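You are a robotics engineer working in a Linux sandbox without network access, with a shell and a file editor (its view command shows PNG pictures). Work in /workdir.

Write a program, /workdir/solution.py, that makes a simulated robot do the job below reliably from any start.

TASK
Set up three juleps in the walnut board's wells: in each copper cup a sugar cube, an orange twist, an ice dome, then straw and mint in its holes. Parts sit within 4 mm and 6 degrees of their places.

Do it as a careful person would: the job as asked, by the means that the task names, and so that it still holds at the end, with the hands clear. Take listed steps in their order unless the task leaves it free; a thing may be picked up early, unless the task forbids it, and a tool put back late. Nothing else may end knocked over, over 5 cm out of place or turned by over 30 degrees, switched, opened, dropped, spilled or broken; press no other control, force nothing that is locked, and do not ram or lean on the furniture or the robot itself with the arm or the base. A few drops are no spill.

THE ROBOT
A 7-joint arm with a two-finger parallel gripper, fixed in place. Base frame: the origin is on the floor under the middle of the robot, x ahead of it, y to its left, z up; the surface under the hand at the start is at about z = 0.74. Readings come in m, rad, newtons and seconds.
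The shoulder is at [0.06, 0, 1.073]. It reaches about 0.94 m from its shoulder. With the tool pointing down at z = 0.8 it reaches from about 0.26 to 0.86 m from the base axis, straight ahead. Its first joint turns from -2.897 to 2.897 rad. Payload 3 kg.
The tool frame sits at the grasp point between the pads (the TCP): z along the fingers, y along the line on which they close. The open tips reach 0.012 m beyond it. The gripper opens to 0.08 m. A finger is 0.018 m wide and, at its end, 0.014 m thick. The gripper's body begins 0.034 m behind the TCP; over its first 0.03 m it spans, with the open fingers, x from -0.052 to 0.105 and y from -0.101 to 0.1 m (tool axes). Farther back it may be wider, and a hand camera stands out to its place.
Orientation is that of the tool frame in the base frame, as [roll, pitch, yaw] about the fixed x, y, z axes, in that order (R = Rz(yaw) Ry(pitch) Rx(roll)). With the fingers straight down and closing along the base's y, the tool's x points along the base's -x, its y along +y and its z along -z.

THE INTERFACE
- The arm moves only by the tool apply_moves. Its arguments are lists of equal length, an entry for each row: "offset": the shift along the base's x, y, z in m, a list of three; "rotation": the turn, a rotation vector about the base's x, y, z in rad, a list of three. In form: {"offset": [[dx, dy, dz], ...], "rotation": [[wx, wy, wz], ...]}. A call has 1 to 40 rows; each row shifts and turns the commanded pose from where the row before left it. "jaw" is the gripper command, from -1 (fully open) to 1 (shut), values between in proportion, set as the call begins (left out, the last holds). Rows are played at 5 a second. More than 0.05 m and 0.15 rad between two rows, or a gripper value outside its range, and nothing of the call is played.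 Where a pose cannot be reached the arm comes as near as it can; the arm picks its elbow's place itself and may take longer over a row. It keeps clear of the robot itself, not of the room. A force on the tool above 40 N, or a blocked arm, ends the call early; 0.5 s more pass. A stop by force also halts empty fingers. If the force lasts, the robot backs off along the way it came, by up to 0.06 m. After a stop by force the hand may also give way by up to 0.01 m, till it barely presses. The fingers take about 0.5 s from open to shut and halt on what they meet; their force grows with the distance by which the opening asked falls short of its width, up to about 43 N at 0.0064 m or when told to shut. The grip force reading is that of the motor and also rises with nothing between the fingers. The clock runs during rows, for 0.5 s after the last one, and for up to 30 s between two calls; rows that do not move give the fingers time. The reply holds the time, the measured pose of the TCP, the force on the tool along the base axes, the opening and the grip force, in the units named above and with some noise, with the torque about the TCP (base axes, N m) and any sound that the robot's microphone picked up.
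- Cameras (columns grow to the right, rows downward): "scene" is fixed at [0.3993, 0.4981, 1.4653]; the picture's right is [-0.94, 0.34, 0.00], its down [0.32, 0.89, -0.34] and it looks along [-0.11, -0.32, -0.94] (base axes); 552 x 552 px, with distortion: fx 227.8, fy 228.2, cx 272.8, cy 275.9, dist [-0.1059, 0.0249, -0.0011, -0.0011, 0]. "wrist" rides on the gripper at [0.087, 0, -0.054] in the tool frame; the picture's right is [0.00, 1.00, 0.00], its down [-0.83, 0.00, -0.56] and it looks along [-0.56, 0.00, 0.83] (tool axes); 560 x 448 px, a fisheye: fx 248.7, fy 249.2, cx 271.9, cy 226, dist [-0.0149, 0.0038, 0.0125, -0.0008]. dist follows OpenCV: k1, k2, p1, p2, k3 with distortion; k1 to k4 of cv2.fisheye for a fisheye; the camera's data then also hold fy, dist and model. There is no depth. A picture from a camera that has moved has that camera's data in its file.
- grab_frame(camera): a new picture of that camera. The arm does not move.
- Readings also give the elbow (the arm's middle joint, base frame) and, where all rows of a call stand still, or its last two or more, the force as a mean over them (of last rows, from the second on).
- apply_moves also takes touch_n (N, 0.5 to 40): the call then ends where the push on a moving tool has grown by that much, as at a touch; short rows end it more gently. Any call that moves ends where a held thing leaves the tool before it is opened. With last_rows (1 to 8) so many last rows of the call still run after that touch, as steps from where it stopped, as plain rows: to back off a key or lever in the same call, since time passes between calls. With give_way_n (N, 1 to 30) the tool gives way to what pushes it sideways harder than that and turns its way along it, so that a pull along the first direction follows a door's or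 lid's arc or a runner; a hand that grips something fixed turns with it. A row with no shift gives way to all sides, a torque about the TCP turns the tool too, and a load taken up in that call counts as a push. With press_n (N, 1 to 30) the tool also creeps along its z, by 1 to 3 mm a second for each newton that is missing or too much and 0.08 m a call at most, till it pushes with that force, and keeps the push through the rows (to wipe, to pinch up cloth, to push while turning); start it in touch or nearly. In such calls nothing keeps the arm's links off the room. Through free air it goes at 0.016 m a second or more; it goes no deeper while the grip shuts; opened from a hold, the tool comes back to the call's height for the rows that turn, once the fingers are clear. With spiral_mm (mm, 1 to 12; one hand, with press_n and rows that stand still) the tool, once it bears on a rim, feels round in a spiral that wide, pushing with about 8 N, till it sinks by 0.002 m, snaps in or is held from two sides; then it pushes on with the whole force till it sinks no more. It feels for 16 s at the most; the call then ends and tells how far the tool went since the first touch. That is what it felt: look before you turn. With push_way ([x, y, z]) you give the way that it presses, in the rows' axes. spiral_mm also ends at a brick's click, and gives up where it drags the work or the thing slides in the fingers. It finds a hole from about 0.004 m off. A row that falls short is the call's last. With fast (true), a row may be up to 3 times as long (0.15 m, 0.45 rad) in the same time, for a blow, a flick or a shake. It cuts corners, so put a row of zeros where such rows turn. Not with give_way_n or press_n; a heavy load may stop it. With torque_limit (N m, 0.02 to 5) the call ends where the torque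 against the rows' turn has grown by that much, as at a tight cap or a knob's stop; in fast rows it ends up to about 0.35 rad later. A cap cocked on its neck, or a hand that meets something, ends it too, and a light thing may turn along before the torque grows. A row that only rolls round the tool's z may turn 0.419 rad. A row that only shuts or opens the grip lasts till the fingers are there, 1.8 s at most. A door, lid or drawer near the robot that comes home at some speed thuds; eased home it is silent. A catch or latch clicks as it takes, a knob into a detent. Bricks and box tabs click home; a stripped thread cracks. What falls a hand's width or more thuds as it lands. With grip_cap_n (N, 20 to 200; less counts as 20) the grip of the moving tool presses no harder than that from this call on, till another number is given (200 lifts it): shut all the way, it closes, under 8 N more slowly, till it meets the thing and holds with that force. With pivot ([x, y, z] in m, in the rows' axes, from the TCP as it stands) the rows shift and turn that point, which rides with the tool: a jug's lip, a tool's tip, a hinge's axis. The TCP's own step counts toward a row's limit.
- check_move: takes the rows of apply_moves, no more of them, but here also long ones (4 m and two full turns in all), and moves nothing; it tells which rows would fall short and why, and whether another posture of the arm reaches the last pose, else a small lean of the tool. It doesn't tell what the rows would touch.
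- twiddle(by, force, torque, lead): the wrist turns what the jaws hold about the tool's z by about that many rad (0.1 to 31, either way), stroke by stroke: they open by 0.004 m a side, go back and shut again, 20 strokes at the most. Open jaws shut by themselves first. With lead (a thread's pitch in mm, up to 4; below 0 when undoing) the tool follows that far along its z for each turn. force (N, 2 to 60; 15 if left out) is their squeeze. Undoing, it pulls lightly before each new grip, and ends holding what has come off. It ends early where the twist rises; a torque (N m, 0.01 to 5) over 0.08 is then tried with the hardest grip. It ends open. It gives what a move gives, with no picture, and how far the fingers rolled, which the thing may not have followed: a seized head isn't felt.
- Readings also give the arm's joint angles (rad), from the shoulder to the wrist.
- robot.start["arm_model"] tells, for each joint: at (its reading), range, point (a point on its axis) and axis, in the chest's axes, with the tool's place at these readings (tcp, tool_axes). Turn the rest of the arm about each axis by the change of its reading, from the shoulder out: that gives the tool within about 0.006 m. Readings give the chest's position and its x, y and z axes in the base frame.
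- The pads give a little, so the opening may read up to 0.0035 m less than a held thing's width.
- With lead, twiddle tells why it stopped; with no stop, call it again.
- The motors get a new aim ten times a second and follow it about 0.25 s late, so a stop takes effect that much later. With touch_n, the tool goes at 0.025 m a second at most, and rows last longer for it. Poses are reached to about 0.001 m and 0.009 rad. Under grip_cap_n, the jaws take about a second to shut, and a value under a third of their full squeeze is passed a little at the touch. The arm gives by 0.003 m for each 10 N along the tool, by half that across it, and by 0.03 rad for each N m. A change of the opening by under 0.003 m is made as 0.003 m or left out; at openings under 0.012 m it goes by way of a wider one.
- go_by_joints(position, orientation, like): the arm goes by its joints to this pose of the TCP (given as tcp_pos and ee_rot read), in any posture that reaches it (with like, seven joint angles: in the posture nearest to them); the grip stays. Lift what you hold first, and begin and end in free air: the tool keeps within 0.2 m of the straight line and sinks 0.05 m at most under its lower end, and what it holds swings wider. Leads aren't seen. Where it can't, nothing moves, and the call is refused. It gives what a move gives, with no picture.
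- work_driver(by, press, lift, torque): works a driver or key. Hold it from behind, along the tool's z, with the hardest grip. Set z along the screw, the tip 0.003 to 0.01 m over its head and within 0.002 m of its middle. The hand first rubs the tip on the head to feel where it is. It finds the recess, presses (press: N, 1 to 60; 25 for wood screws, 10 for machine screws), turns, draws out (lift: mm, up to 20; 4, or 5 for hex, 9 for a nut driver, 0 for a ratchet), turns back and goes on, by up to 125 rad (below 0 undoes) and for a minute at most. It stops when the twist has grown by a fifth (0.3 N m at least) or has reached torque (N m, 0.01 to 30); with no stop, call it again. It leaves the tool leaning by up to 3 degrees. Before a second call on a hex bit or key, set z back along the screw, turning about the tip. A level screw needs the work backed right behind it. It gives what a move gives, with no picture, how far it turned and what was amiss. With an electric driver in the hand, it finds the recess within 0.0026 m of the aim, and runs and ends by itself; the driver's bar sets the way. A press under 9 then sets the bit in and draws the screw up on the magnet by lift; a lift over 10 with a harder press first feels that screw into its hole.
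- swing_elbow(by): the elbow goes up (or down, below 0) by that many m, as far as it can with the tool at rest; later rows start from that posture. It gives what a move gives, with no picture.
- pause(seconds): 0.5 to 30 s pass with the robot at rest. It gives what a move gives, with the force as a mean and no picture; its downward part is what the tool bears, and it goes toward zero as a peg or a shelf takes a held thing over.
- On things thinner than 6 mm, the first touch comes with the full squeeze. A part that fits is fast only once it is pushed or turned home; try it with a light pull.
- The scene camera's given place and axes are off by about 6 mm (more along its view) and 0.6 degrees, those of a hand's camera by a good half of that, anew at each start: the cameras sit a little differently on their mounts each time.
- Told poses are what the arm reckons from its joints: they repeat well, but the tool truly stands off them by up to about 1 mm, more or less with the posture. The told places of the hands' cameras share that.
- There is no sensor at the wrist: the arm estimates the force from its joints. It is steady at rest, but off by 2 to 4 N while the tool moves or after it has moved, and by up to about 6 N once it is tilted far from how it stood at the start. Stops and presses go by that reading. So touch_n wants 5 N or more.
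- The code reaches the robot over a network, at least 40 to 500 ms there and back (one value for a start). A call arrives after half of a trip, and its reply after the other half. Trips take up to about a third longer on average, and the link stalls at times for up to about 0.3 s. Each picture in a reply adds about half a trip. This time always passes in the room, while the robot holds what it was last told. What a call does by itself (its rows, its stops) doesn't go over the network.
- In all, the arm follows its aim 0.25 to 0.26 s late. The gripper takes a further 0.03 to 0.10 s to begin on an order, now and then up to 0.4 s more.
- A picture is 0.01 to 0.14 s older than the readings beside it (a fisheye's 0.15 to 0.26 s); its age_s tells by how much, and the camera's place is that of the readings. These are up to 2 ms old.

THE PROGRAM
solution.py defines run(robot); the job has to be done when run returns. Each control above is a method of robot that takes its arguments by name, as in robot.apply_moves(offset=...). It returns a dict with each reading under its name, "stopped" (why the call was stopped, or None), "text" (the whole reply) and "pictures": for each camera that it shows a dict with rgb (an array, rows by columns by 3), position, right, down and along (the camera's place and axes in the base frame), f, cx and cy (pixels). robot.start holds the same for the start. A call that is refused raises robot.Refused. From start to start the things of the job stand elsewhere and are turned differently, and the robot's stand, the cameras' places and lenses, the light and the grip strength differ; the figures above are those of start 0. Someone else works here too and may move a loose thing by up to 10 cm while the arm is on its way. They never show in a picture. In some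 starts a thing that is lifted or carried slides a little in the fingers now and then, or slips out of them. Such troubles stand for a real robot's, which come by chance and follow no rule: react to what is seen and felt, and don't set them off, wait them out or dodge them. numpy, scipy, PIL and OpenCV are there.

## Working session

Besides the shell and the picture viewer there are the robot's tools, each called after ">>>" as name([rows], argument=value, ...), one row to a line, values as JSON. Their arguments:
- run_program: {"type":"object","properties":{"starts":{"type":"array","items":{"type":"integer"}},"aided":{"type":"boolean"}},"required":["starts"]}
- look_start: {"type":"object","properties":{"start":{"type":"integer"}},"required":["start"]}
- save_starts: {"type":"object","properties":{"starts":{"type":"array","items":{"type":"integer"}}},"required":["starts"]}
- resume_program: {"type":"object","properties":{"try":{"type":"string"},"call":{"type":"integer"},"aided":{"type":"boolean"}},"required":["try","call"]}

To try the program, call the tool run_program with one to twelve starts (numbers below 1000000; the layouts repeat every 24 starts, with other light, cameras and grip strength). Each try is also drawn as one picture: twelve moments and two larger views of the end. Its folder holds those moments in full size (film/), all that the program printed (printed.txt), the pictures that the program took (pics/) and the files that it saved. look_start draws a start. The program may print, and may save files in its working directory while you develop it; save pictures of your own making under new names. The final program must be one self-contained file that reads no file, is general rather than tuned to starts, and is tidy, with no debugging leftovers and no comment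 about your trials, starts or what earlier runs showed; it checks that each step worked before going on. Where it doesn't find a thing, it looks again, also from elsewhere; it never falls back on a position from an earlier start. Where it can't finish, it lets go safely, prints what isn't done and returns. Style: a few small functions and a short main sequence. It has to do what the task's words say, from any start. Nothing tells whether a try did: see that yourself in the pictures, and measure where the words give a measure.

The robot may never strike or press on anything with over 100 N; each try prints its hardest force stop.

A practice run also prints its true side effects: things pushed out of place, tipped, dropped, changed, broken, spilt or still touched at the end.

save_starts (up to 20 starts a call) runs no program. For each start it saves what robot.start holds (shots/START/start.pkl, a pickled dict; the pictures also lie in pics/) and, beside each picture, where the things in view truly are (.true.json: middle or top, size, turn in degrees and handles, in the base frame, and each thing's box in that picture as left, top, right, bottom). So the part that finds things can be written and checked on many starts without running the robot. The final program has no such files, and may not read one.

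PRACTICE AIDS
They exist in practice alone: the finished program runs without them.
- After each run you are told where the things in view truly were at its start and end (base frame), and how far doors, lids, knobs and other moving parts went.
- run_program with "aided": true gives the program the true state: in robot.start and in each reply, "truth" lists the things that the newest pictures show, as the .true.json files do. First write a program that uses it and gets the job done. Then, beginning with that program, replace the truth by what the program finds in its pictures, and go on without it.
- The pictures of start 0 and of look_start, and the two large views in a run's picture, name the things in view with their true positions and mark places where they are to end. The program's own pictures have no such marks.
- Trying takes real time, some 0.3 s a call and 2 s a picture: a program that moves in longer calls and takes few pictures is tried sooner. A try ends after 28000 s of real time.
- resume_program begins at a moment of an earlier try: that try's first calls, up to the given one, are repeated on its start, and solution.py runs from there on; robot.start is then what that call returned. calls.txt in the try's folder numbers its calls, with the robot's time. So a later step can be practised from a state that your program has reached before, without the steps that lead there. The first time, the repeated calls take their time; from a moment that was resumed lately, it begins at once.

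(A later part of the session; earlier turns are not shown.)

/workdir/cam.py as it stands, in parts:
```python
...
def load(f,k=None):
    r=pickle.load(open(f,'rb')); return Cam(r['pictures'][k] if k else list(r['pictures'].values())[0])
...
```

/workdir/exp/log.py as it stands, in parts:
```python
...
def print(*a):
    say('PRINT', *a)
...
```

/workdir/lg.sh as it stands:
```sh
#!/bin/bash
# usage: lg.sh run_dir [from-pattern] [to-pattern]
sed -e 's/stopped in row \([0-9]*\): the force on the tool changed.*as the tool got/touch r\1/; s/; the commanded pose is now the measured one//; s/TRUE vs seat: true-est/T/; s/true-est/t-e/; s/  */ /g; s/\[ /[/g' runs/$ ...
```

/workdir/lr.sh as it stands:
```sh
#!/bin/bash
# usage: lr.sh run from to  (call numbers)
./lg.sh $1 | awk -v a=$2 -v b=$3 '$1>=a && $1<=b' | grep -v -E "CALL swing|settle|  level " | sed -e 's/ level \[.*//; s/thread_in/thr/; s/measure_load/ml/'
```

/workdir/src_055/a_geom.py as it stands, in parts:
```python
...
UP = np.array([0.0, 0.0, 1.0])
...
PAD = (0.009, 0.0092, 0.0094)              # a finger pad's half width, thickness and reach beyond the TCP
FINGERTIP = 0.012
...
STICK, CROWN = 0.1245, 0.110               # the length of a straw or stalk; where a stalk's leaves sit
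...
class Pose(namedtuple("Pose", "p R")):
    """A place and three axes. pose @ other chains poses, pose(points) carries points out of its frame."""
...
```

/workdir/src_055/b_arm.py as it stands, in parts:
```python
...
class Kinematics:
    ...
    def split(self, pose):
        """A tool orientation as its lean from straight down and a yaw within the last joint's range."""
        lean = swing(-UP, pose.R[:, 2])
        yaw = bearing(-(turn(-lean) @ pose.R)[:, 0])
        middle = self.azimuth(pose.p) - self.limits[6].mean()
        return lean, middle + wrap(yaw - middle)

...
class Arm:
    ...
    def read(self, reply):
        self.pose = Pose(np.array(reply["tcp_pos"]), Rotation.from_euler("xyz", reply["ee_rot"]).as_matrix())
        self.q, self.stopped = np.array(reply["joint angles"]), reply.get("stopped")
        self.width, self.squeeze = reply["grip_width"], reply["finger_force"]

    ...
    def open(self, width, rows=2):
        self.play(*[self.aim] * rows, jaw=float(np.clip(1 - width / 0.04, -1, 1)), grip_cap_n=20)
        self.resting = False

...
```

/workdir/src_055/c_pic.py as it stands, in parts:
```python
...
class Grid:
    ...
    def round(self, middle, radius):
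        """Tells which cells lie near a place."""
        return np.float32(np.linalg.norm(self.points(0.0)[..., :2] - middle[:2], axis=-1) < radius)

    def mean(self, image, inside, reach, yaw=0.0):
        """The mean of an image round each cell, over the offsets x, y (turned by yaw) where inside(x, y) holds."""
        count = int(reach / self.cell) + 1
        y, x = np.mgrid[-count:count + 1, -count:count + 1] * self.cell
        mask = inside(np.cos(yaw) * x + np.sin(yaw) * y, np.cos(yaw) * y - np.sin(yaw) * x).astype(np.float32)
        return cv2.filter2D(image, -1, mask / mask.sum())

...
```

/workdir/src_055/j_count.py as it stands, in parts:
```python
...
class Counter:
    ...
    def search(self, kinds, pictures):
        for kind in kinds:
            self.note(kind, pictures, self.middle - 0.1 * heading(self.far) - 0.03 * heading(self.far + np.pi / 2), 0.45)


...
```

View /workdir/v/a.png

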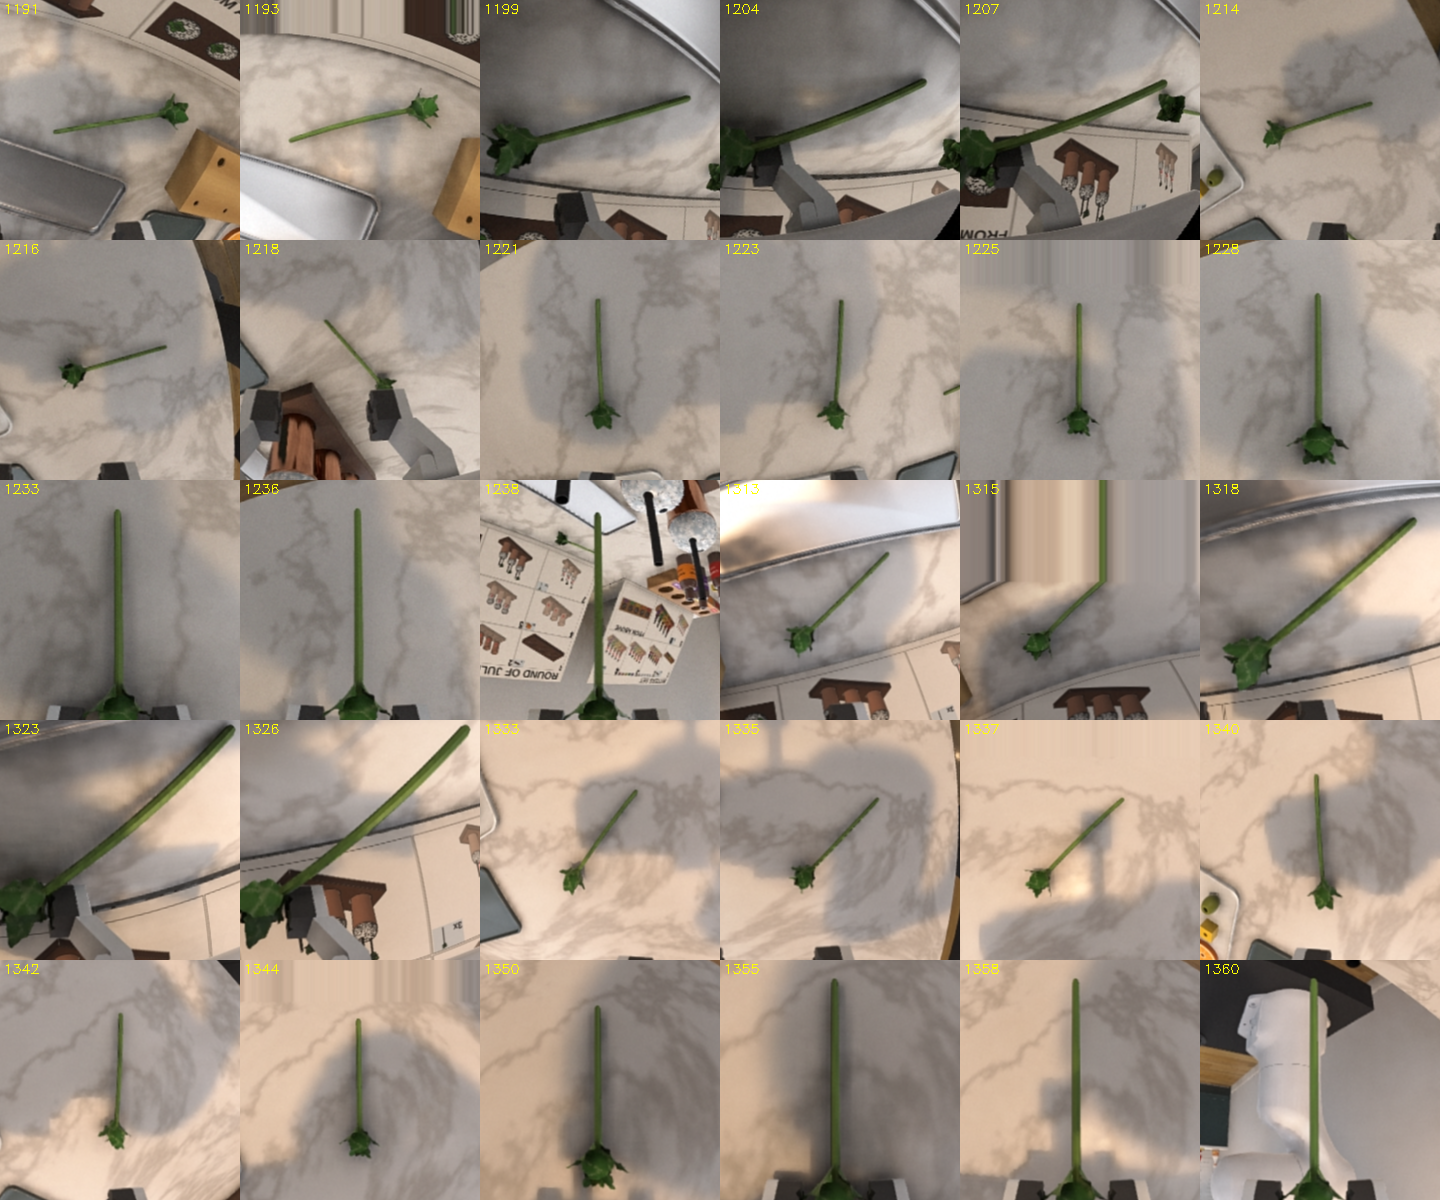

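```bash
cd /workdir && cat > t142.py <<'E'
from dev import *
import re
for d in sorted(glob.glob('/workdir/runs/0[45]*_start*')):
    n=os.path.basename(d)
    if not os.path.exists(d+'/log.pkl'): continue
    try: L=pickle.load(open(d+'/log.pkl','rb'))
    except Exception: continue
    F=L['frames']; C=L['calls']
    txt=open(d+'/log.txt').read().splitlines()
    for i,f in enumerate(F):
        if f['tag'].endswith('lay_out/fetch') and not f['load'] and i+1<len(F):
            ms=[t for t in f['truth'] if 'mint stalk' in t['name']]
            g=F[i+1]
            if not g['tag'].endswith('lay_out/fetch/take/grip') or not ms: continue
            h=F[i+2]
            if not h['held']: continue
            held=Pose(*h['held']); way=held.R[:,2]; crown=held(CROWN*UP)
            ws=[(c['grip_width']*1e3,c['finger_force']) for c in C[f['call']:h['call']] if c['grip_width'] and c['grip_width']<0.035]
            # later close errors for this stalk
            after=[l for l in txt if l.split() and l.split()[0].isdigit() and int(l.split()[0])>h['call'] and 'close' in l and 'tilt 83' in l]
            errs=[np.linalg.norm(np.array(re.search(r'\[(.*?)\]',l).group(1).split(),float)[:2]) for l in after[:4]]
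            stem=np.array([crown-way*s for s in np.linspace(0.012,0.05,40)])
            stem=stem[np.abs(stem[:,1])>0.012]
            bes=np.maximum(np.abs(stem[:,0])-PAD[0],stem[:,2]-FINGERTIP)[np.abs(stem[:,1])<0.036]
            print(n,f['call'],'way',way.round(2),'crown',(crown*1e3).round(1),'gap %.1f'%(bes.min()*1e3-2.2 if len(bes) else 99),'w',' '.join('%.1f/%.0f'%w for w in ws[:1]+ws[-1:]),'after',np.round(errs,0))
E
python3 t142.py | sort -t' ' -k1,1 | cut -c1-170
```

```text
043_start103 1251 way [0.75 0.6  0.28] crown [-2.2 -0.   3.6] gap 6.6 w 27.5/7 27.5/7 after [0. 1. 0.]
043_start103 1421 way [0.83 0.47 0.31] crown [-0.9 -0.   3.5] gap 10.9 w 28.6/13 28.6/13 after [0.]
043_start104 666 way [-0.94  0.32  0.11] crown [ 1.3 -0.   2.7] gap 26.2 w 29.4/16 29.3/14 after [  2. 229. 230.   1.]
043_start104 894 way [-0.73  0.68  0.06] crown [-0.2 -0.   3.7] gap 1.7 w 27.5/9 27.5/9 after [2. 0.]
043_start104 926 way [ 0.93  0.03 -0.36] crown [ 1.1 -0.   2.3] gap 99.0 w 29.4/16 29.3/16 after [0.]
043_start105 1509 way [-0.93 -0.01  0.37] crown [ 0.3 -0.   4.1] gap 99.0 w 30.1/12 30.1/12 after []
043_start106 1456 way [ 0.95  0.27 -0.12] crown [ 1.1 -0.   1.3] gap 29.8 w 29.5/18 29.5/18 after [1. 1. 5. 4.]
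043_start106 1593 way [ 0.68 -0.73  0.04] crown [-1.9 -0.   2.5] gap 2.2 w 27.6/8 27.6/8 after []
043_start108 1218 way [ 0.57 -0.77 -0.27] crown [-3.3  0.   2.4] gap 1.2 w 26.7/6 26.4/5 after [0.]
043_start109 1432 way [ 0.58  0.76 -0.27] crown [-2.6 -0.   4.1] gap 0.6 w 28.3/7 28.1/8 after [0. 0. 1.]
043_start109 1644 way [ 0.    0.99 -0.13] crown [ 8.1 -0.  10.1] gap -2.3 w 27.7/6 27.7/6 after [1.]
043_start110 1419 way [-0.82  0.46 -0.34] crown [-0.8  0.   2.6] gap 9.9 w 28.7/11 28.7/12 after []
043_start111 1338 way [-0.53 -0.84 -0.13] crown [6.4 0.  0.5] gap 3.1 w 26.7/4 26.7/4 after []
047_start121 1507 way [-0.82  0.57 -0.02] crown [0.7 0.  1.4] gap 7.3 w 26.6/14 26.6/13 after [0.]
047_start128 1267 way [-0.83  0.55 -0.03] crown [ 0.6 -0.   2.1] gap 8.4 w 27.1/13 27.1/12 after [1. 1. 2. 1.]
047_start128 1460 way [-0.72  0.68  0.11] crown [-0.5  0.   0.7] gap 1.3 w 27.0/17 26.8/17 after [2. 1. 2. 1.]
047_start128 2045 way [ 0.77  0.61 -0.21] crown [-0.  -0.   0.7] gap 4.7 w 26.8/15 26.8/14 after [1.]
047_start132 1487 way [ 0.57 -0.82  0.02] crown [-5.8 -0.   6.4] gap 3.1 w 25.9/14 25.9/14 after [1.]
047_start132 2068 way [-0.11 -0.99 -0.11] crown [-0.7 -0.  13.1] gap 0.3 w 26.6/15 26.6/15 after []
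047_start142 465 way [-0.68 -0.02 -0.74] crown [0.7 0.  2.2] gap 99.0 w 29.5/17 28.6/18 after [0.]
047_start143 1096 way [-0.57 -0.81  0.16] crown [5.7 0.  6.8] gap 3.0 w 25.6/11 25.6/12 after [427.   1.   1.   1.]
047_start143 1612 way [ 0.66  0.73 -0.14] crown [-0.6  0.   1.5] gap 0.6 w 27.2/13 27.2/12 after [1.]
047_start143 238 way [-0.68  0.73  0.09] crown [-0.3  0.   1.2] gap -0.0 w 27.2/13 27.2/13 after [129. 427.   1.   1.]
048_start143 133 way [-0.68  0.73  0.09] crown [ 0.9 -0.   0.8] gap 1.2 w 27.6/13 27.6/13 after []
050_start100 171 way [ 0.76 -0.63 -0.15] crown [ 0.4 -0.   1.3] gap 3.4 w 26.4/16 26.4/16 after [0. 0.]
050_start104 175 way [-1.    0.06  0.07] crown [ 1.  -0.   0.8] gap 99.0 w 29.8/16 29.8/16 after [2. 1.]
051_start112 1051 way [-0.8  -0.58  0.13] crown [-0.3 -0.   9.7] gap 5.2 w 26.7/16 26.7/15 after [1.]
051_start112 1346 way [0.46 0.23 0.86] crown [-0.4  0.   6.6] gap 99.0 w 28.0/15 28.0/14 after [1.]
051_start112 845 way [0.9  0.28 0.35] crown [ 0.3 -0.   1.2] gap 28.1 w 29.3/18 29.3/18 after [1. 1.]
051_start113 1297 way [-0.3  -0.95 -0.06] crown [-5.3  0.  13.9] gap 0.5 w 26.0/17 25.2/17 after [4.]
051_start114 1536 way [ 0.29  0.95 -0.14] crown [-9.   0.   6.5] gap 1.5 w 22.4/5 22.4/6 after [1.]
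051_start114 1874 way [ 0.36 -0.93  0.02] crown [-9.3  0.  14.2] gap 2.8 w 22.8/6 22.4/6 after []
051_start115 1331 way [-0.35  0.94 -0.08] crown [8.9 0.  0.6] gap 2.2 w 25.4/18 25.4/18 after [0. 2. 1.]
051_start115 1906 way [ 0.77 -0.64 -0.01] crown [0.4 0.  6.3] gap 3.7 w 26.5/18 26.7/18 after [1.]
051_start115 425 way [-0.7  -0.68 -0.24] crown [-0.6  0.   9.8] gap 0.7 w 25.7/14 25.7/14 after [470. 470.   0.   1.]
051_start116 1146 way [ 0.61 -0.77 -0.19] crown [-5.  -0.   1.8] gap 3.5 w 26.7/13 26.7/13 after [1.]
051_start116 1478 way [-0.87  0.43  0.25] crown [-0.  -0.  10.6] gap 13.6 w 28.3/9 28.1/9 after []
051_start118 1401 way [0.71 0.5  0.49] crown [-0.6 -0.   7. ] gap 6.9 w 27.9/14 27.9/14 after [1.]
051_start118 640 way [-0.68 -0.02 -0.73] crown [0.2 0.  1.4] gap 99.0 w 29.1/12 29.1/12 after [1. 1. 1. 1.]
051_start119 1317 way [0.96 0.23 0.17] crown [1.5 0.  0.2] gap 99.0 w 30.1/14 30.1/13 after [ 1.  1. 93.]
051_start119 2077 way [-0.57 -0.8   0.16] crown [5.6 0.  6.2] gap 3.5 w 26.2/11 26.2/11 after [93.]
051_start131 992 way [0.26 0.95 0.17] crown [-8.6 -0.   9.6] gap 0.8 w 21.7/6 22.0/3 after [1.]
053_start73 272 way [ 0.74 -0.67  0.02] crown [-0.9 -0.  -0.5] gap 3.7 w 26.9/16 26.9/16 after [1.]
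054_start108 228 way [ 0.68  0.73 -0.04] crown [-1.2 -0.   1.4] gap 1.5 w 27.0/18 27.0/18 after [265.   1.]
054_start108 267 way [-0.7   0.7  -0.15] crown [-0.2 -0.   0.9] gap 1.1 w 26.7/17 26.7/17 after []
054_start112 155 way [0.9  0.28 0.35] crown [-0.7  0.  -0.2] gap 29.1 w 29.5/16 29.3/18 after [2. 1.]
054_start21 247 way [ 0.95 -0.32  0.06] crown [ 0.9 -0.   1.1] gap 24.1 w 28.4/18 28.1/15 after []
054_start73 166 way [-0.8   0.57 -0.16] crown [-0.  -0.   0.5] gap 6.2 w 27.3/14 27.3/13 after [394.   1.]Traceback (most recent call last):
  File "/workdir/t142.py", line 15, in <module>
    h=F[i+2]
      ~^^^^^
IndexError: list index out of range
```

```bash
cd /workdir && sed -i 's/and i+1<len(F)/and i+2<len(F)/; s/runs\/0\[45\]\*_start/runs\/055_start/' t142.py && python3 t142.py | cut -c1-170; grep -l "mint" runs/05*/printed.txt | head -3; cat runs/055_start142/calls.txt | sed -n 1318,1332p | cut -c1-200
```

```text
055_start101 859 way [-0.73 -0.68 -0.03] crown [-1.2  0.  10.2] gap 0.7 w 26.9/14 26.9/13 after [0. 1. 1.]
055_start101 892 way [-0.67 -0.73  0.14] crown [ 5.1 -0.   6.7] gap 5.2 w 26.2/14 26.2/14 after [0. 1. 1.]
055_start107 507 way [ 0.26  0.96 -0.03] crown [-7.5  0.   2.4] gap -0.3 w 27.0/18 27.0/17 after [  1. 139.   1.]
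055_start108 1199 way [-0.25 -0.97 -0.09] crown [8.2 0.  2. ] gap 0.2 w 26.7/18 24.9/17 after [9. 1. 1. 1.]
055_start108 1407 way [ 0.31 -0.88 -0.37] crown [ 3.1  0.  12.6] gap 3.6 w 23.7/12 23.4/12 after [1.]
055_start112 448 way [0.9  0.28 0.35] crown [-0.5  0.   1.7] gap 28.9 w 29.3/18 29.3/18 after [1. 0. 1.]
055_start112 923 way [ 0.79 -0.55  0.28] crown [-5.3  0.   7.2] gap 12.0 w 26.5/14 26.5/15 after [0. 1.]
055_start112 1131 way [-0.78 -0.52  0.34] crown [ 0.1  0.  10.5] gap 7.4 w 26.7/15 26.7/15 after []
055_start112 1161 way [-0.78 -0.52  0.34] crown [-0.7 -0.  10.4] gap 6.6 w 26.7/16 26.7/15 after []
055_start113 1067 way [-0.69 -0.72 -0.13] crown [ 0.2  0.  10.9] gap 0.5 w 26.8/15 26.8/15 after [1. 0.]
055_start113 1373 way [ 0.78 -0.25  0.57] crown [ 0.6 -0.   7.5] gap 26.5 w 29.4/16 29.4/16 after []
055_start114 1137 way [ 0.29  0.95 -0.14] crown [-8.2  0.   6.1] gap 0.7 w 23.1/10 23.1/10 after [0.]
055_start114 1256 way [ 0.29 -0.95 -0.13] crown [-8.5  0.   1.1] gap 1.1 w 22.8/8 22.4/7 after []
055_start119 272 way [-0.82  0.52  0.23] crown [ 0.2 -0.   0.3] gap 8.4 w 28.2/11 27.8/10 after [1. 1. 1. 1.]
055_start119 2591 way [ 0.66  0.73 -0.15] crown [0.6 0.  1.3] gap -0.6 w 27.5/13 27.5/13 after [ 1. 75.  1.  1.]
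055_start119 2683 way [-0.57 -0.8   0.16] crown [4.1 0.  6.7] gap 2.0 w 27.2/12 27.2/12 after [75.  1.  1.]
055_start119 2711 way [-0.75 -0.61  0.25] crown [1.2 0.  6.9] gap 4.9 w 26.9/9 26.9/9 after [75.  1.  1.]
055_start119 2869 way [-0.72  0.7   0.02] crown [-0.2 -0.   1.1] gap 1.4 w 27.5/13 27.2/13 after [1. 1.]
055_start119 3016 way [ 0.72 -0.5   0.49] crown [-1.  -0.   6.4] gap 7.4 w 28.2/11 28.2/11 after [1.]
055_start142 465 way [-0.68 -0.01 -0.73] crown [ 0.2 -0.   0.5] gap 99.0 w 28.2/18 27.9/17 after [168. 168.   0.   0.]
055_start142 1318 way [-0.71 -0.71 -0.03] crown [-0.6  0.   6.2] gap 0.8 w 26.8/16 25.1/14 after [5.]
055_start21 530 way [ 0.94 -0.32  0.07] crown [-0.  -0.   0.5] gap 25.0 w 28.7/19 28.1/16 after [309.   2. 310. 276.]
055_start21 1375 way [ 0.39 -0.91 -0.14] crown [-7.5 -0.   1. ] gap 1.7 w 26.1/17 25.4/17 after [3.]
055_start73 1137 way [ 0.29 -0.95 -0.13] crown [-9.1 -0.   0.7] gap 1.6 w 22.7/9 22.7/9 after [  1. 269.   0.   1.]
055_start73 1292 way [-0.81  0.57 -0.1 ] crown [0. 0. 1.] gap 6.5 w 26.9/14 26.9/14 after [1.]
055_start74 317 way [-0.31 -0.93 -0.18] crown [ 7.9 -0.   1.6] gap 0.7 w 25.6/19 25.5/19 after [1. 0. 1. 1.]
055_start74 1150 way [-0.93 -0.36 -0.01] crown [-0.8  0.  10.1] gap 20.1 w 28.4/17 28.4/16 after [0. 1.]
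055_start74 1181 way [-0.93 -0.07  0.37] crown [-0.9 -0.  10.6] gap 99.0 w 29.4/19 29.4/18 after [1.]
055_start75 1271 way [ 0.7   0.69 -0.2 ] crown [-6.3  0.   6.6] gap 7.6 w 26.6/9 26.6/9 after [0.]
1318 2052.6 s grab_frame
1319 2054.9 s apply_moves
1320 2056.6 s apply_moves
1321 2057.4 s apply_moves
1322 2058.7 s apply_moves
1323 2058.8 s grab_frame
1324 2060.4 s apply_moves
1325 2061.7 s apply_moves
1326 2061.8 s grab_frame
1327 2066.6 s apply_moves
1328 2068.8 s apply_moves
1329 2070.3 s apply_moves
1330 2071.6 s apply_moves
1331 2073.0 s apply_moves
1332 2075.1 s apply_moves
```

```bash
cd /workdir && cat > t143.py <<'E'
from dev import *
for d in sorted(glob.glob('/workdir/runs/055_start*')):
    n=os.path.basename(d); L=pickle.load(open(d+'/log.pkl','rb')); F=L['frames']; C=L['calls']; out=[]; oth=[]
    for i,f in enumerate(F[:-1]):
        h=F[i+1]
        if f['tag'].endswith('take/grip') and h['load']:
            k=f['call']-3
            while not (C[k]['tag'].endswith('grip') and not C[k-1]['tag'].endswith('grip')): k-=1
            c=C[k:h['call']]; c=[x for x in c if x['grip_width']]
            if h['load']=='mint stalk':
                way=Pose(*h['held']).R[:,2]; asked=30*(1-0.2*way[1]**2)-4
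                out.append('%.1f>%.1f/%.0f>%.1f/%.0f'%(asked,c[0]['grip_width']*1e3,c[0]['finger_force'],c[-1]['grip_width']*1e3,np.mean([x['finger_force'] for x in c[2:]])))
            elif h['load'] in('copper cup','ice dome','sugar cube','orange twist') and not any(o.startswith(h['load'][-4:]) for o in oth): oth.append('%s %.1f/%.0f'%(h['load'][-4:],c[-1]['grip_width']*1e3,c[-1]['finger_force']))
    print(n,*oth); print('    ',*out[:12])
E
python3 t143.py
```

```text
055_start101  cup 58.7/19 cube 14.5/14 wist 14.6/12 dome 55.8/19
     26.0>29.9/14>29.9/14 23.2>26.9/14>26.9/13 22.8>26.2/14>26.2/14 26.0>29.9/13>29.9/13 26.0>29.8/12>29.8/13 26.0>30.1/13>29.9/13 26.0>29.9/13>29.9/13 26.0>29.9/13>29.9/13 26.0>29.8/13>29.8/13
055_start107  cup 57.4/19 cube 14.4/18 wist 14.4/17 dome 55.9/20
     26.0>29.6/18>29.6/17 20.4>27.0/18>27.0/18 26.0>29.6/17>29.6/17 26.0>29.6/18>29.6/18 26.0>29.6/17>29.3/18 26.0>29.6/18>29.6/17 26.0>29.3/17>29.3/18
055_start108  cup 58.8/20 cube 14.4/15 wist 14.4/15 dome 55.8/21
     26.0>29.4/17>29.4/18 26.0>29.4/18>29.4/17 26.0>29.4/17>29.4/17 26.0>29.4/18>29.4/17 26.0>29.7/16>29.7/17 20.4>26.7/18>24.9/17 26.0>29.4/13>29.4/13 26.0>29.1/14>29.1/14 26.0>29.1/12>29.1/12 26.0>29.7/16>29.7/16 26.0>29.1/16>29.1/16 21.4>23.7/12>23.4/12
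055_start112  cup 58.7/19 cube 14.5/17 wist 14.5/18 dome 55.8/19
     25.5>29.3/18>29.3/18 26.0>29.7/18>29.7/18 24.2>26.5/14>26.5/15 26.0>29.7/16>29.7/17 26.0>28.8/17>28.8/16 26.0>29.5/17>29.5/17 26.0>29.7/16>29.5/18 26.0>29.7/18>29.7/17 24.4>26.7/15>26.7/15 24.4>26.7/16>26.7/15 26.0>29.7/17>29.7/16 26.0>29.7/17>29.7/16
055_start113  cup 59.0/18 cube 14.6/16 wist 14.8/14 dome 55.9/18
     26.0>29.9/15>29.9/15 26.0>29.6/17>29.6/16 26.0>29.9/16>29.9/16 26.0>29.9/15>29.9/15 22.9>26.8/15>26.8/15 26.0>29.9/15>29.9/15 26.0>29.1/12>29.1/12 26.0>29.4/15>29.1/15 26.0>28.6/14>28.6/13 26.0>29.6/15>29.6/15 26.0>29.1/14>29.1/14 26.0>29.4/16>29.4/15
055_start114  cup 58.7/19 cube 14.5/12 wist 14.9/12 dome 55.8/20
     26.0>30.0/14>30.0/15 26.0>29.7/15>29.7/15 26.0>29.7/15>29.7/15 26.0>30.0/15>30.0/15 26.0>29.4/12>29.4/12 20.6>23.1/10>23.1/10 26.0>29.7/14>29.7/15 26.0>29.4/13>29.4/12 20.6>22.8/8>22.4/8 26.0>30.0/13>30.0/14 26.0>29.7/14>29.7/14
055_start119  cup 59.2/21 cube 14.7/11 wist 14.7/10 dome 55.7/21
     24.4>28.2/11>27.8/11 26.0>30.1/12>30.1/12 26.0>30.1/11>30.1/12 26.0>30.4/12>30.1/12 26.0>30.4/12>30.4/11 26.0>30.4/11>30.4/11 26.0>30.1/12>30.1/12 26.0>30.1/13>30.1/13 26.0>29.8/12>29.8/12 22.8>27.5/13>27.5/13 26.0>30.1/12>30.1/12 22.1>27.2/12>27.2/12
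055_start142  cup 58.1/17 cube 14.3/17 wist 14.3/18 dome 55.9/18
     26.0>29.3/17>29.3/17 26.0>28.2/18>27.9/17 26.0>28.8/18>28.8/17 26.0>28.4/15>28.4/15 26.0>28.2/19>27.9/18 26.0>28.4/20>28.2/19 26.0>28.6/19>28.4/18 23.0>26.8/16>25.1/16 26.0>27.9/14>27.9/13 25.9>28.4/18>28.2/17
055_start21  cup 59.4/17 cube 14.5/20 wist 14.2/19 dome 55.8/20
     25.4>28.7/19>28.1/16 26.0>28.4/14>28.4/15 26.0>28.4/13>28.4/13 26.0>28.4/15>28.4/15 26.0>28.1/10>28.1/10 26.0>27.7/11>27.7/11 26.0>29.4/17>28.7/17 26.0>29.0/18>28.7/18 21.0>26.1/17>25.4/18 26.0>28.1/15>28.1/15 26.0>28.1/11>28.1/11 26.0>28.4/14>28.4/14
055_start73  cup 59.2/18 cube 14.3/14 wist 14.3/16 dome 55.6/18
     26.0>30.1/14>30.1/15 26.0>30.1/15>30.1/15 26.0>30.1/15>30.1/15 20.6>22.7/9>22.7/9 26.0>30.1/15>30.1/15 26.0>30.1/15>30.1/15 26.0>29.0/12>29.0/11 24.0>26.9/14>26.9/13 26.0>30.1/16>30.1/15 26.0>29.7/17>29.7/16
055_start74  cup 57.4/20 cube 14.4/20 wist 14.4/19 dome 55.7/20
     20.8>25.6/19>25.5/19 26.0>29.5/18>29.5/18 26.0>29.7/17>29.7/17 26.0>29.5/18>29.5/18 26.0>29.0/16>29.0/15 25.2>28.4/17>28.4/16 26.0>29.4/19>29.4/18 26.0>29.7/17>29.7/17 26.0>29.5/18>29.5/18 26.0>29.8/17>29.8/18 26.0>28.8/15>28.8/15
055_start75  cup 57.4/20 cube 14.6/10 wist 14.8/10 dome 55.7/21
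     26.0>30.2/13>30.2/12 26.0>30.2/13>30.2/13 26.0>30.2/13>30.2/13 23.2>26.6/9>26.6/9 26.0>30.2/13>30.2/13 26.0>30.2/12>30.2/13 26.0>30.2/13>30.2/13
```

```bash
cd /workdir && ./lr.sh 055_start21 1385 1800 | grep -E "inspect|FIT|PRINT|stand_up|board" | cut -c1-190;  ./lr.sh 055_start21 70 290 | grep -E "inspect|FIT|PRINT|CAUGHT|board|well|fit_cup|STOP" | cut -c1-190
```

```text
1440  inspect mint stalk 0 T [-4.2 0.7 -2.2] yaw 0 tilt 7 | seen foot [-3. 2.7 -0.6] mid [2.9 -3.6 -1.2] yaw 1.3 tilt 8.0 q 1.00
1455  held stand_up off [1. 0.4 1.8] tilt 3/3 yaw -1 w 28.1 f 10.8
1469  inspect mint stalk 0 T [0.8 5.7 -3.2] yaw 0 tilt 7 | seen foot [3.1 2. -0.6] mid [-2.9 -4. -1.2] yaw 1.3 tilt 7.9 q 1.00
1483  held stand_up off [1.6 0.5 1.5] tilt 2/3 yaw -1 w 28.4 f 13.8
1495  inspect mint stalk 0 T [0.8 5.7 -2.2] yaw 0 tilt 3 | seen foot [-0.2 -1.2 -0.6] mid [-3.3 -3.8 -0.7] yaw 1.3 tilt 3.7 q 1.00
1513  held stand_up off [0.4 0.2 1.7] tilt 2/2 yaw -1 w 28.1 f 13.5
1525  inspect mint stalk 0 T [-0.2 4.7 -3.2] yaw 0 tilt 7 | seen foot [4. 1.6 -0.6] mid [-2.1 -4.3 -1.2] yaw 1.3 tilt 7.9 q 1.00
1545  held stand_up off [0.8 0.3 1.4] tilt 2/3 yaw 0 w 28.1 f 13.5
1559  inspect mint stalk 0 T [3.8 2.7 -2.2] yaw 0 tilt 5 | seen foot [3.8 1.6 -0.6] mid [-2.9 0.7 -1. ] yaw 1.1 tilt 6.2 q 1.00
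1573  held stand_up off [1.4 0.2 1.3] tilt 3/3 yaw -0 w 28.4 f 13.4
1587  inspect mint stalk 0 T [-0.2 5.7 -2.2] yaw 1 tilt 6 | seen foot [0.6 2. -0.6] mid [-3.2 -4.2 -1. ] yaw 1.4 tilt 6.7 q 1.00
1601  held stand_up off [0.8 0.4 1.6] tilt 2/3 yaw -0 w 28.1 f 13.9
1613  inspect mint stalk 0 T [-0.2 5.7 -3.2] yaw 1 tilt 7 | seen foot [3.8 1.4 -0.6] mid [-2.5 -4.4 -1.2] yaw 1.3 tilt 7.9 q 1.00
1633  held stand_up off [1.5 0.2 1.3] tilt 3/3 yaw 1 w 28.1 f 13.6
1647  inspect mint stalk 0 T [-0.2 4.7 -2.2] yaw 2 tilt 6 | seen foot [1.3 2.2 -0.6] mid [-2.4 -4.1 -1. ] yaw 1.4 tilt 6.7 q 1.00
1662  held stand_up off [1. 0.2 1.8] tilt 3/3 yaw 1 w 28.4 f 12.9
1676  inspect mint stalk 0 T [-0.2 4.7 -3.2] yaw 2 tilt 7 | seen foot [2.8 2.4 -0.6] mid [-2.9 -4. -1.2] yaw 1.3 tilt 7.9 q 1.00
1694  held stand_up off [1.4 0.9 1.6] tilt 2/3 yaw 1 w 28.4 f 12.6
1706  inspect mint stalk 0 T [2.8 1.7 -2.2] yaw 2 tilt 2 | seen foot [1.3 -0. -0.6] mid [-2.1 -0.1 -0.7] yaw 1.3 tilt 3.1 q 1.00
1706  FIT again mint stalk 2
1720  inspect mint stalk 2 T [67.1 62.3 -0.2] yaw 1 tilt 3 | seen foot [-2.2 2.9 -0.8] mid [1.6 -3.1 -1.2] yaw 1.4 tilt 6.6 q 1.00
1733  held stand_up off [90.4 22.2 3.2] tilt 3/3 yaw 0 w 28.1 f 9.6
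1745  inspect mint stalk 2 T [67.1 62.3 -0.2] yaw 1 tilt 3 | seen foot [-1.7 0.3 -0.8] mid [1.8 0.5 -0.9] yaw 1.3 tilt 3.2 q 1.00
1745  FIT again mint stalk 1
1756  inspect mint stalk 1 T [3.5 1.5 -0.2] yaw 1 tilt 3 | seen foot [0.9 0.8 -0.5] mid [-2.8 0.3 -0.6] yaw 1.3 tilt 3.4 q 1.00
1756  FIT again mint stalk 0
1765  inspect mint stalk 0 T [-0.2 4.7 -2.2] yaw 2 tilt 5 | seen foot [0.6 2.3 -0.6] mid [-2.1 -3.9 -1. ] yaw 1.4 tilt 6.2 q 1.00
1779  held stand_up off [1.2 0.5 1.6] tilt 2/2 yaw 0 w 28.4 f 12.0
1791  inspect mint stalk 0 T [2.8 2.7 -2.2] yaw 1 tilt 3 | seen foot [1.3 -0.9 -0.6] mid [-2.7 -0.7 -0.7] yaw 1.2 tilt 3.7 q 1.00
76  survey mount [3.3 0.6 0.3 -0.5 -2.1 -1.5] [('cup', 3), ('cube', 3), ('twist', 3), ('dome', 3), ('straw', 3), ('mint', 3)] board -84
76  FIT copper cup 2
99  fit_cup q 0.97 moved [-0.4 0.7 -0. ] t-e [1.9 0.9 0.6] yaw -2 tilt 0
103  well [-0.1 0. ]
123  inspect copper cup 2 T [2.1 -0.1 -0.5] yaw -2 tilt 0 | seen foot [-0.7 0.7 0.3] mid [-0.7 0.7 0.3] yaw 1.3 tilt 0.0 q 0.90
123  FIT copper cup 1
145  fit_cup q 1.00 moved [-0.4 -0.3 -0. ] t-e [1.2 -0.3 0.5] yaw 6 tilt 0
149  well [-0.1 -0.5]
165  inspect copper cup 1 T [1.5 0.1 -0.5] yaw 5 tilt 0 | seen foot [-0.2 -0. -0.5] mid [-0.2 -0. -0.5] yaw 1.3 tilt 0.0 q 0.85
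165  FIT copper cup 0
191  fit_cup q 1.00 moved [-0.3 -0.3 0.2] t-e [1. 0.4 0.1] yaw 2 tilt 0
195  well [-0.5 0.3]
205  STOP set_cup/edge_in touch r1 [-2.0, 1.2, 0.6] [0.301, 0.5327, 0.8438]
207  CAUGHT
210  fit_cup q 1.00 moved [-0.3 -0.2 0.1] t-e [0.4 -0.5 0.7] yaw 1 tilt 0
214  well [-0.8 0.6]
219  STOP set_cup/edge_in touch r1 [-2.1, 3.3, 1.1] [0.3013, 0.5309, 0.8438]
221  CAUGHT
224  fit_cup q 1.00 moved [0.7 -0.2 -0.3] t-e [0.7 0.4 0.7] yaw 1 tilt 1
228  well [-0.6 0.6]
235  STOP set_cup/edge_in touch r1 [-0.9, 1.5, 1.0] [0.3008, 0.5322, 0.8433]
237  CAUGHT
238  PRINT trouble: a cup catches on the edge of its well
258  board t-e [1.5 0.1 11. ] yaw -1 tilt 0
281  fit_cup q 0.97 moved [-1.3 1. 0.5] t-e [1.3 0.1 0.3] yaw 1 tilt 1
285  well [-0.7 0.4]
```

```bash
cd /workdir && ./lr.sh 055_start107 359 445 | cut -c1-170; echo =====; ./lr.sh 055_start73 497 660 | grep -v -E "fit_held|held nudge|learn|poker" | cut -c1-170
```

```text
359  see sugar cube q 1.21 t-e [0.3 -0.2 -0.5] yaw 0 tilt 0 err [0. 1.] 0.0 lens [-0.2 3.6 159.2]
359  FIT orange twist 2
359  plan [567.5 395.3 751. ] 3.3 tilt 0.00
359  plan [534.1 361. 751. ] 4.2 tilt 0.00
359  plan [600.4 428.4 751. ] 5.1 tilt 0.00
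366  close t-e [1.5 -2.8 0. ] yaw 2 tilt 0
377  held fetch off [3.3 -0.5 -0.2] tilt 4/0 yaw 0 w 14.4 f 17.3
379  held drop_in off [3.1 0.1 -0.8] tilt 4/0 yaw 0 w 14.4 f 17.6
383  held drop_in off [3.8 -0.1 -0.6] tilt 4/0 yaw 0 w 14.4 f 17.2
394  see sugar cube q 1.19 t-e [-0.1 -0.3 -0.5] yaw 0 tilt 0 err [1. -0.3] -0.5 lens [-2.2 3.8 159.3]
394  see orange twist q 0.68 t-e [-1.5 0.8 0. ] yaw -0 tilt 60 err [2.3 -2.4] -5.9 lens [-2.2 3.8 159.3]
394  poker [653.3 441.5 752.7] inf
394  poker [419.3 225.3 748.7] 1.1
394  poker [598.4 618.1 753. ] inf
401  close t-e [236.9 216. 3.9] yaw 6 tilt 87
415  held nudge/fetch off [-250.2 20.2 -204.5] tilt 87/83 yaw -7 w 29.6 f 17.0 level
417  held nudge off [-101.9 -7.3 103.6] tilt 87/42 yaw 1 w 29.6 f 17.6 level
417  see sugar cube q 1.26 t-e [-0.4 0.3 -0.5] yaw 0 tilt 0 err [1.6 -0.5] 0.0 lens [0. 1.2 148.4]
417  see orange twist q 0.68 t-e [-1.6 1.5 0. ] yaw 1 tilt 60 err [2.9 -2.8] -7.3 lens [0. 1.2 148.4]
419  held nudge/ml off [-36. 83.9 241.8] tilt 88/0 yaw -5 w 29.6 f 17.3
419  fit_held q 1.00 moved [-0.9 -0.5 0.7] t-e [140.8 126.9 -175.4] yaw -5 tilt 88
425  poke 18.2,1.5 12.1,8.0 did 18.2,1.6 12.5,8.6
427  held nudge off [-101.7 -7.5 104.2] tilt 87/42 yaw 1 w 29.6 f 17.6 level
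427  see sugar cube q 1.24 t-e [-0.4 -0.1 -0.5] yaw 1 tilt 0 err [1.3 -0.2] -0.9 lens [-1.1 1.2 147.7]
427  see orange twist q 0.75 t-e [-1.7 1. 0. ] yaw 1 tilt 60 err [-0.9 -1.6] -5.0 lens [-1.1 1.2 147.7]
427  learn -0.2,-1.2 +-1.5
429  held nudge/ml off [-35.8 82.9 241.7] tilt 88/1 yaw -5 w 29.6 f 17.3
429  fit_held q 1.00 moved [-0.3 -0.4 0.2] t-e [140.9 126.4 -175.4] yaw -5 tilt 88
440  poke -16.7,5.5 -9.6,2.0 did -16.8,5.6 -9.7,1.8
442  held nudge off [-101.7 -5.6 104. ] tilt 87/42 yaw 0 w 29.6 f 17.5 level
442  see sugar cube q 1.24 t-e [-0.3 0.2 -0.5] yaw 0 tilt 0 err [1.5 -0.5] 0.0 lens [0.3 -0.3 148.9]
442  see orange twist q 0.73 t-e [-2. 0.3 0. ] yaw 1 tilt 60 err [4.5 -0.9] 0.7 lens [0.3 -0.3 148.9]
442  learn 0.8,-0.6 +-1.5
444  held nudge/ml off [-36. 84.7 242.8] tilt 88/1 yaw -5 w 29.6 f 17.5
444  fit_held q 1.00 moved [0. 0.4 -0. ] t-e [141.2 128. -176.5] yaw -5 tilt 88
=====
497  see sugar cube q 1.24 t-e [-0.1 0.2 -0.5] yaw 1 tilt 0 err [-1.3 -0. ] 0.0 lens [-3.7 3. 169.4]
497  see orange twist q 0.80 t-e [-0.3 -0. 0. ] yaw 2 tilt 0 err [-0.6 -0.5] -2.1 lens [-3.7 3. 169.4]
497  FIT orange twist 0
497  plan [575.8 400.3 751. ] 3.9 tilt 0.00
504  close t-e [1.3 -0.7 0. ] yaw 1 tilt 0
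508  STOP fetch/take touch r2 [0.0, -2.1, 0.9] [0.5785, 0.4024, 0.7604]
518  held fetch off [-0.8 -0.2 -0.4] tilt 0/0 yaw -0 w 14.7 f 12.9
520  held drop_in off [-0. -0.1 -0.5] tilt 0/0 yaw -0 w 14.7 f 12.9
524  held drop_in off [-1. 0.4 -0.2] tilt 0/0 yaw -0 w 14.7 f 13.5
533  see sugar cube q 1.07 t-e [0. 0.1 -0.5] yaw 0 tilt 0 err [-1.1 -2.9] -2.0 lens [-4.6 3.4 168.1]
533  see orange twist q 0.74 t-e [1.5 -1.1 0. ] yaw 1 tilt 60 err [-0.2 -4.7] -3.6 lens [-4.6 3.4 168.1]
540  close t-e [0.1 0.8 -0.5] yaw -0 tilt 83
554  see sugar cube q 1.11 t-e [-0.7 -0.4 -0.5] yaw -0 tilt 0 err [-1. -2.1] -1.7 lens [-4.1 0.9 165.7]
554  see orange twist q 0.73 t-e [1. -1.5 0. ] yaw 1 tilt 60 err [-0.1 -4. ] -3.6 lens [-4.1 0.9 165.7]
566  poke -16.5,-1.0 -9.0,-0.3 did -16.0,-1.2 -9.2,-0.1
568  see sugar cube q 1.16 t-e [-0.7 -0.1 -0.5] yaw -1 tilt 0 err [-0.8 -2.3] -0.7 lens [-3.5 0.2 166. ]
568  see orange twist q 0.80 t-e [1.1 -1. 0. ] yaw -1 tilt 60 err [3. -4.5] 1.1 lens [-3.5 0.2 166. ]
579  poke 17.3,-3.2 12.1,3.8 did 17.0,-3.5 12.7,4.1
581  see sugar cube q 1.12 t-e [-0.4 -0.4 -0.5] yaw -2 tilt 0 err [-1.1 -2.3] -0.2 lens [-4.3 0.2 166.4]
581  see orange twist q 0.80 t-e [1.6 -0.4 0. ] yaw 2 tilt 60 err [-2.7 -1. ] 20.6 lens [-4.3 0.2 166.4]
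589  poke -17.4,0.6 -11.2,11.0 did -17.0,0.3 -12.2,11.0
591  see sugar cube q 1.12 t-e [0.2 -0.6 -0.5] yaw -0 tilt 0 err [-1. -1.9] -1.5 lens [-4. 0.8 166.8]
591  see orange twist q 0.88 t-e [1.4 -0.1 0. ] yaw -1 tilt 60 err [0.6 -2.5] 9.6 lens [-4. 0.8 166.8]
610  poke -15.6,7.8 -10.7,12.9 did -15.6,8.0 -10.7,13.6
612  see sugar cube q 1.15 t-e [0.1 -0.5 -0.5] yaw -1 tilt 0 err [-0.9 -1.9] -1.2 lens [-2.3 0.3 166.3]
612  see orange twist q 0.84 t-e [1.4 -0.3 0. ] yaw -1 tilt 60 err [2.6 -3. ] 3.3 lens [-2.3 0.3 166.3]
619  poke 18.8,3.7 12.8,2.0 did 18.9,4.4 12.5,1.5
621  see sugar cube q 1.13 t-e [-0.1 -0.5 -0.5] yaw 0 tilt 0 err [-0.8 -1.7] -2.0 lens [-2.5 0.4 166.2]
621  see orange twist q 0.71 t-e [0.1 -1. 0. ] yaw 2 tilt 60 err [-2.7 -1.6] -4.7 lens [-2.5 0.4 166.2]
632  poke -15.8,1.3 -10.1,3.9 did -15.9,0.6 -9.3,4.2
634  see sugar cube q 1.16 t-e [0.2 -0.3 -0.5] yaw -0 tilt 0 err [-0.8 -2.1] -1.7 lens [-2.7 -0.2 166.1]
634  see orange twist q 0.83 t-e [1.5 -0.1 0. ] yaw -0 tilt 60 err [3.4 -4. ] 5.0 lens [-2.7 -0.2 166.1]
643  poke 19.5,1.7 13.0,2.3 did 19.8,1.7 12.5,2.5
645  see sugar cube q 1.14 t-e [0.2 -0.3 -0.5] yaw 0 tilt 0 err [-0.8 -2.1] -2.5 lens [-3.5 0.3 166.5]
645  see orange twist q 0.72 t-e [1.2 -1.5 0. ] yaw -1 tilt 60 err [-3.8 -2. ] -0.3 lens [-3.5 0.3 166.5]
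660  poke -17.0,2.7 -10.1,6.5 did -17.1,3.2 -11.7,6.3
```

```bash
cd /workdir && cat src/h_push.py
```

```text
# ------------------------------------------------------------------ planning nudges

# A footprint holds a part's corners, counter-clockwise, and how far from its middle its weight rests.
FOOTPRINTS = {CUBE.name: (0.0075 * np.array([1 + 1j, -1 + 1j, -1 - 1j, 1 - 1j]), 0.0125),
              TWIST.name: (0.001 * np.array([12.5 + 7.5j, -12.5 + 7.5j, -9.5 - 7.5j, 9.5 - 7.5j]), 0.011)}


def outside(corners, points):
    """How far points lie outside convex outlines."""
    outward = -1j * np.exp(1j * np.angle(np.roll(corners, -1, -1) - corners))
    return ((points[..., None] - corners) / outward).real.max(-1)


def picked(values, by):
    """Along the last axis, the value for which by is least."""
    return np.take_along_axis(values, by.argmin(-1)[..., None], -1)[..., 0]


def nearest(corners, points):
    """The places on outlines that are nearest to points."""
    sides = np.roll(corners, -1, -1) - corners
    spots = corners + sides * np.clip(((points[..., None] - corners) / sides).real, 0, 1)
    return picked(spots, np.abs(spots - points[..., None]))


class Nudger:
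    """Plans pushes with a stalk's tip in a cup, and learns from them how far the tip is from where it should be.
    A state is an array of places and one of yaws, with a column for each part."""

    def __init__(self, kinds, goals, dice):
        self.shapes, self.spreads = (np.array([FOOTPRINTS[kind.name][k] for kind in kinds]) for k in (0, 1))
        self.periods, self.goals, self.dice = np.array([2 * np.pi / kind.turns for kind in kinds]), goals, dice
        self.offsets = self.scatter(0.0014, 400)

    def scatter(self, size, count):
        return size * (self.dice.normal(size=count) + 1j * self.dice.normal(size=count))

    def corners(self, places, yaws):
        return places[..., None] + np.exp(1j * yaws)[..., None] * self.shapes

    def misses(self, state, goals):
        """How far each part is from a goal, in shares of the 4 mm and 6 degrees that are allowed."""
        return np.hypot(np.abs(state[0] - goals[0]) / 0.004, wrap(state[1] - goals[1], self.periods) / np.radians(6))

    def badness(self, state):
        corners = self.corners(*state)
        rims = np.concatenate([corners, (corners + np.roll(corners, 1, -1)) / 2], -1)
        overlap = -outside(corners[..., ::-1, None, :], rims).min((-2, -1)) if len(self.shapes) > 1 else 0.0
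        cornered = 2.5 * ramp(np.abs(state[0]), 0.0102, 0.0135)
        return (np.hypot(self.misses(state, self.goals), 0.5) + cornered).sum(-1) + np.maximum(overlap, 0.0) / 0.0008

    def blocked(self, state, spots):
        """How likely a tip that comes down at these spots is to land on something."""
        gap = outside(self.corners(*state), spots[..., None]).min(-1) - STEM_RADIUS
        return np.maximum(ramp(gap, 0.0008, -0.0004), 0.5 * ramp(np.abs(spots) + STEM_RADIUS - CUP_INSIDE, 0.0, 0.002))

    def pushed(self, state, starts, ends):
        """The states after these strokes, and how much of each is left when it jams a part against the wall."""
        places, yaws = (np.tile(values, (len(starts), 1)) for values in state)
        tips, steps = starts, (ends - starts) / 24
        for _ in range(24):
            corners = self.corners(places, yaws)
            touch, outermost = nearest(corners, tips[:, None]), picked(corners, -np.abs(corners))
            gap = touch - tips[:, None]
            for spot, way, depth in ((touch - places, gap, STEM_RADIUS - np.abs(gap)),
                                     (outermost - places, -outermost, np.abs(outermost) - CUP_INSIDE)):
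                way = way / (np.abs(way) + 1e-9)
                lever = (spot.conjugate() * way).imag / self.spreads
                share = np.maximum(depth, 0.0) / (1 + lever ** 2)
                places, yaws = places + share * way, yaws + share * lever / self.spreads
            tips = tips + steps * (np.abs(gap).min(1) > 0.001)
        return (places, yaws), np.abs(ends - tips)

    def outcomes(self, state, starts, ends):
        after, jam = self.pushed(state, starts, ends)
        return self.badness(after) + jam / 0.001 + 15 * np.abs(ends - starts)

    def strokes(self, state, count):
        """Strokes that begin in a free spot and end against a part."""
        starts = CUP_INSIDE * np.sqrt(self.dice.random(20 * count)) * np.exp(2j * np.pi * self.dice.random(20 * count))
        ends = starts + self.dice.uniform(0.002, 0.013, 20 * count) * np.exp(2j * np.pi * self.dice.random(20 * count))
        useful = (self.blocked(state, starts) < 0.1) & (outside(self.corners(*state), ends[:, None]).min(1) < STEM_RADIUS)
        return starts[useful][:count], ends[useful][:count]

    def plan(self, state):
        """The start and end of the stroke that does most good, with the next one in mind."""
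        starts, ends = self.strokes(state, 2500)
        costs = self.outcomes(state, starts, ends) + 3 * self.blocked(state, starts[:, None] + self.scatter(
            self.offsets.std() / 1.4, 40)).mean(1)
        kept = np.r_[np.argsort(costs)[:110], :40]
        starts, ends = (spots[kept] - self.offsets.mean() for spots in (starts, ends))
        costs = (self.outcomes(state, *((spots[:, None] + self.offsets[:16]).ravel() for spots in (starts, ends)))
                 .reshape(-1, 16).mean(1) + 3 * self.blocked(state, starts[:, None] + self.offsets).mean(1))
        if costs.min() > self.badness(state) - 0.03 * self.misses(state, self.goals).max() ** 2:
            afters = self.pushed(state, starts + self.offsets.mean(), ends + self.offsets.mean())[0]
            costs[self.misses(afters, state).max(1) < 0.6] += 3.0
            for k in np.r_[np.argsort(costs)[:6], len(costs) - 12:len(costs)]:
                after = afters[0][k], afters[1][k]
                costs[k] -= max(self.badness(after) - self.outcomes(after, *self.strokes(after, 400)).min(), 0.0)
        return starts[costs.argmin()], ends[costs.argmin()]

    def learn(self, before, start, end, after):
        """Takes in what a stroke did; end is None where the tip landed on something."""
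        landed = self.blocked(before, start + self.offsets)
        if end is None:
            weights = landed + 0.05
        else:
            misses = self.misses(self.pushed(before, start + self.offsets, end + self.offsets)[0], after)
            weights = (1.1 - landed) / (1 + (misses ** 2).sum(1) / 0.35 ** 2) ** 2
        self.offsets = self.dice.choice(self.offsets, 400, p=weights / weights.sum()) + self.scatter(0.0004, 400)
```

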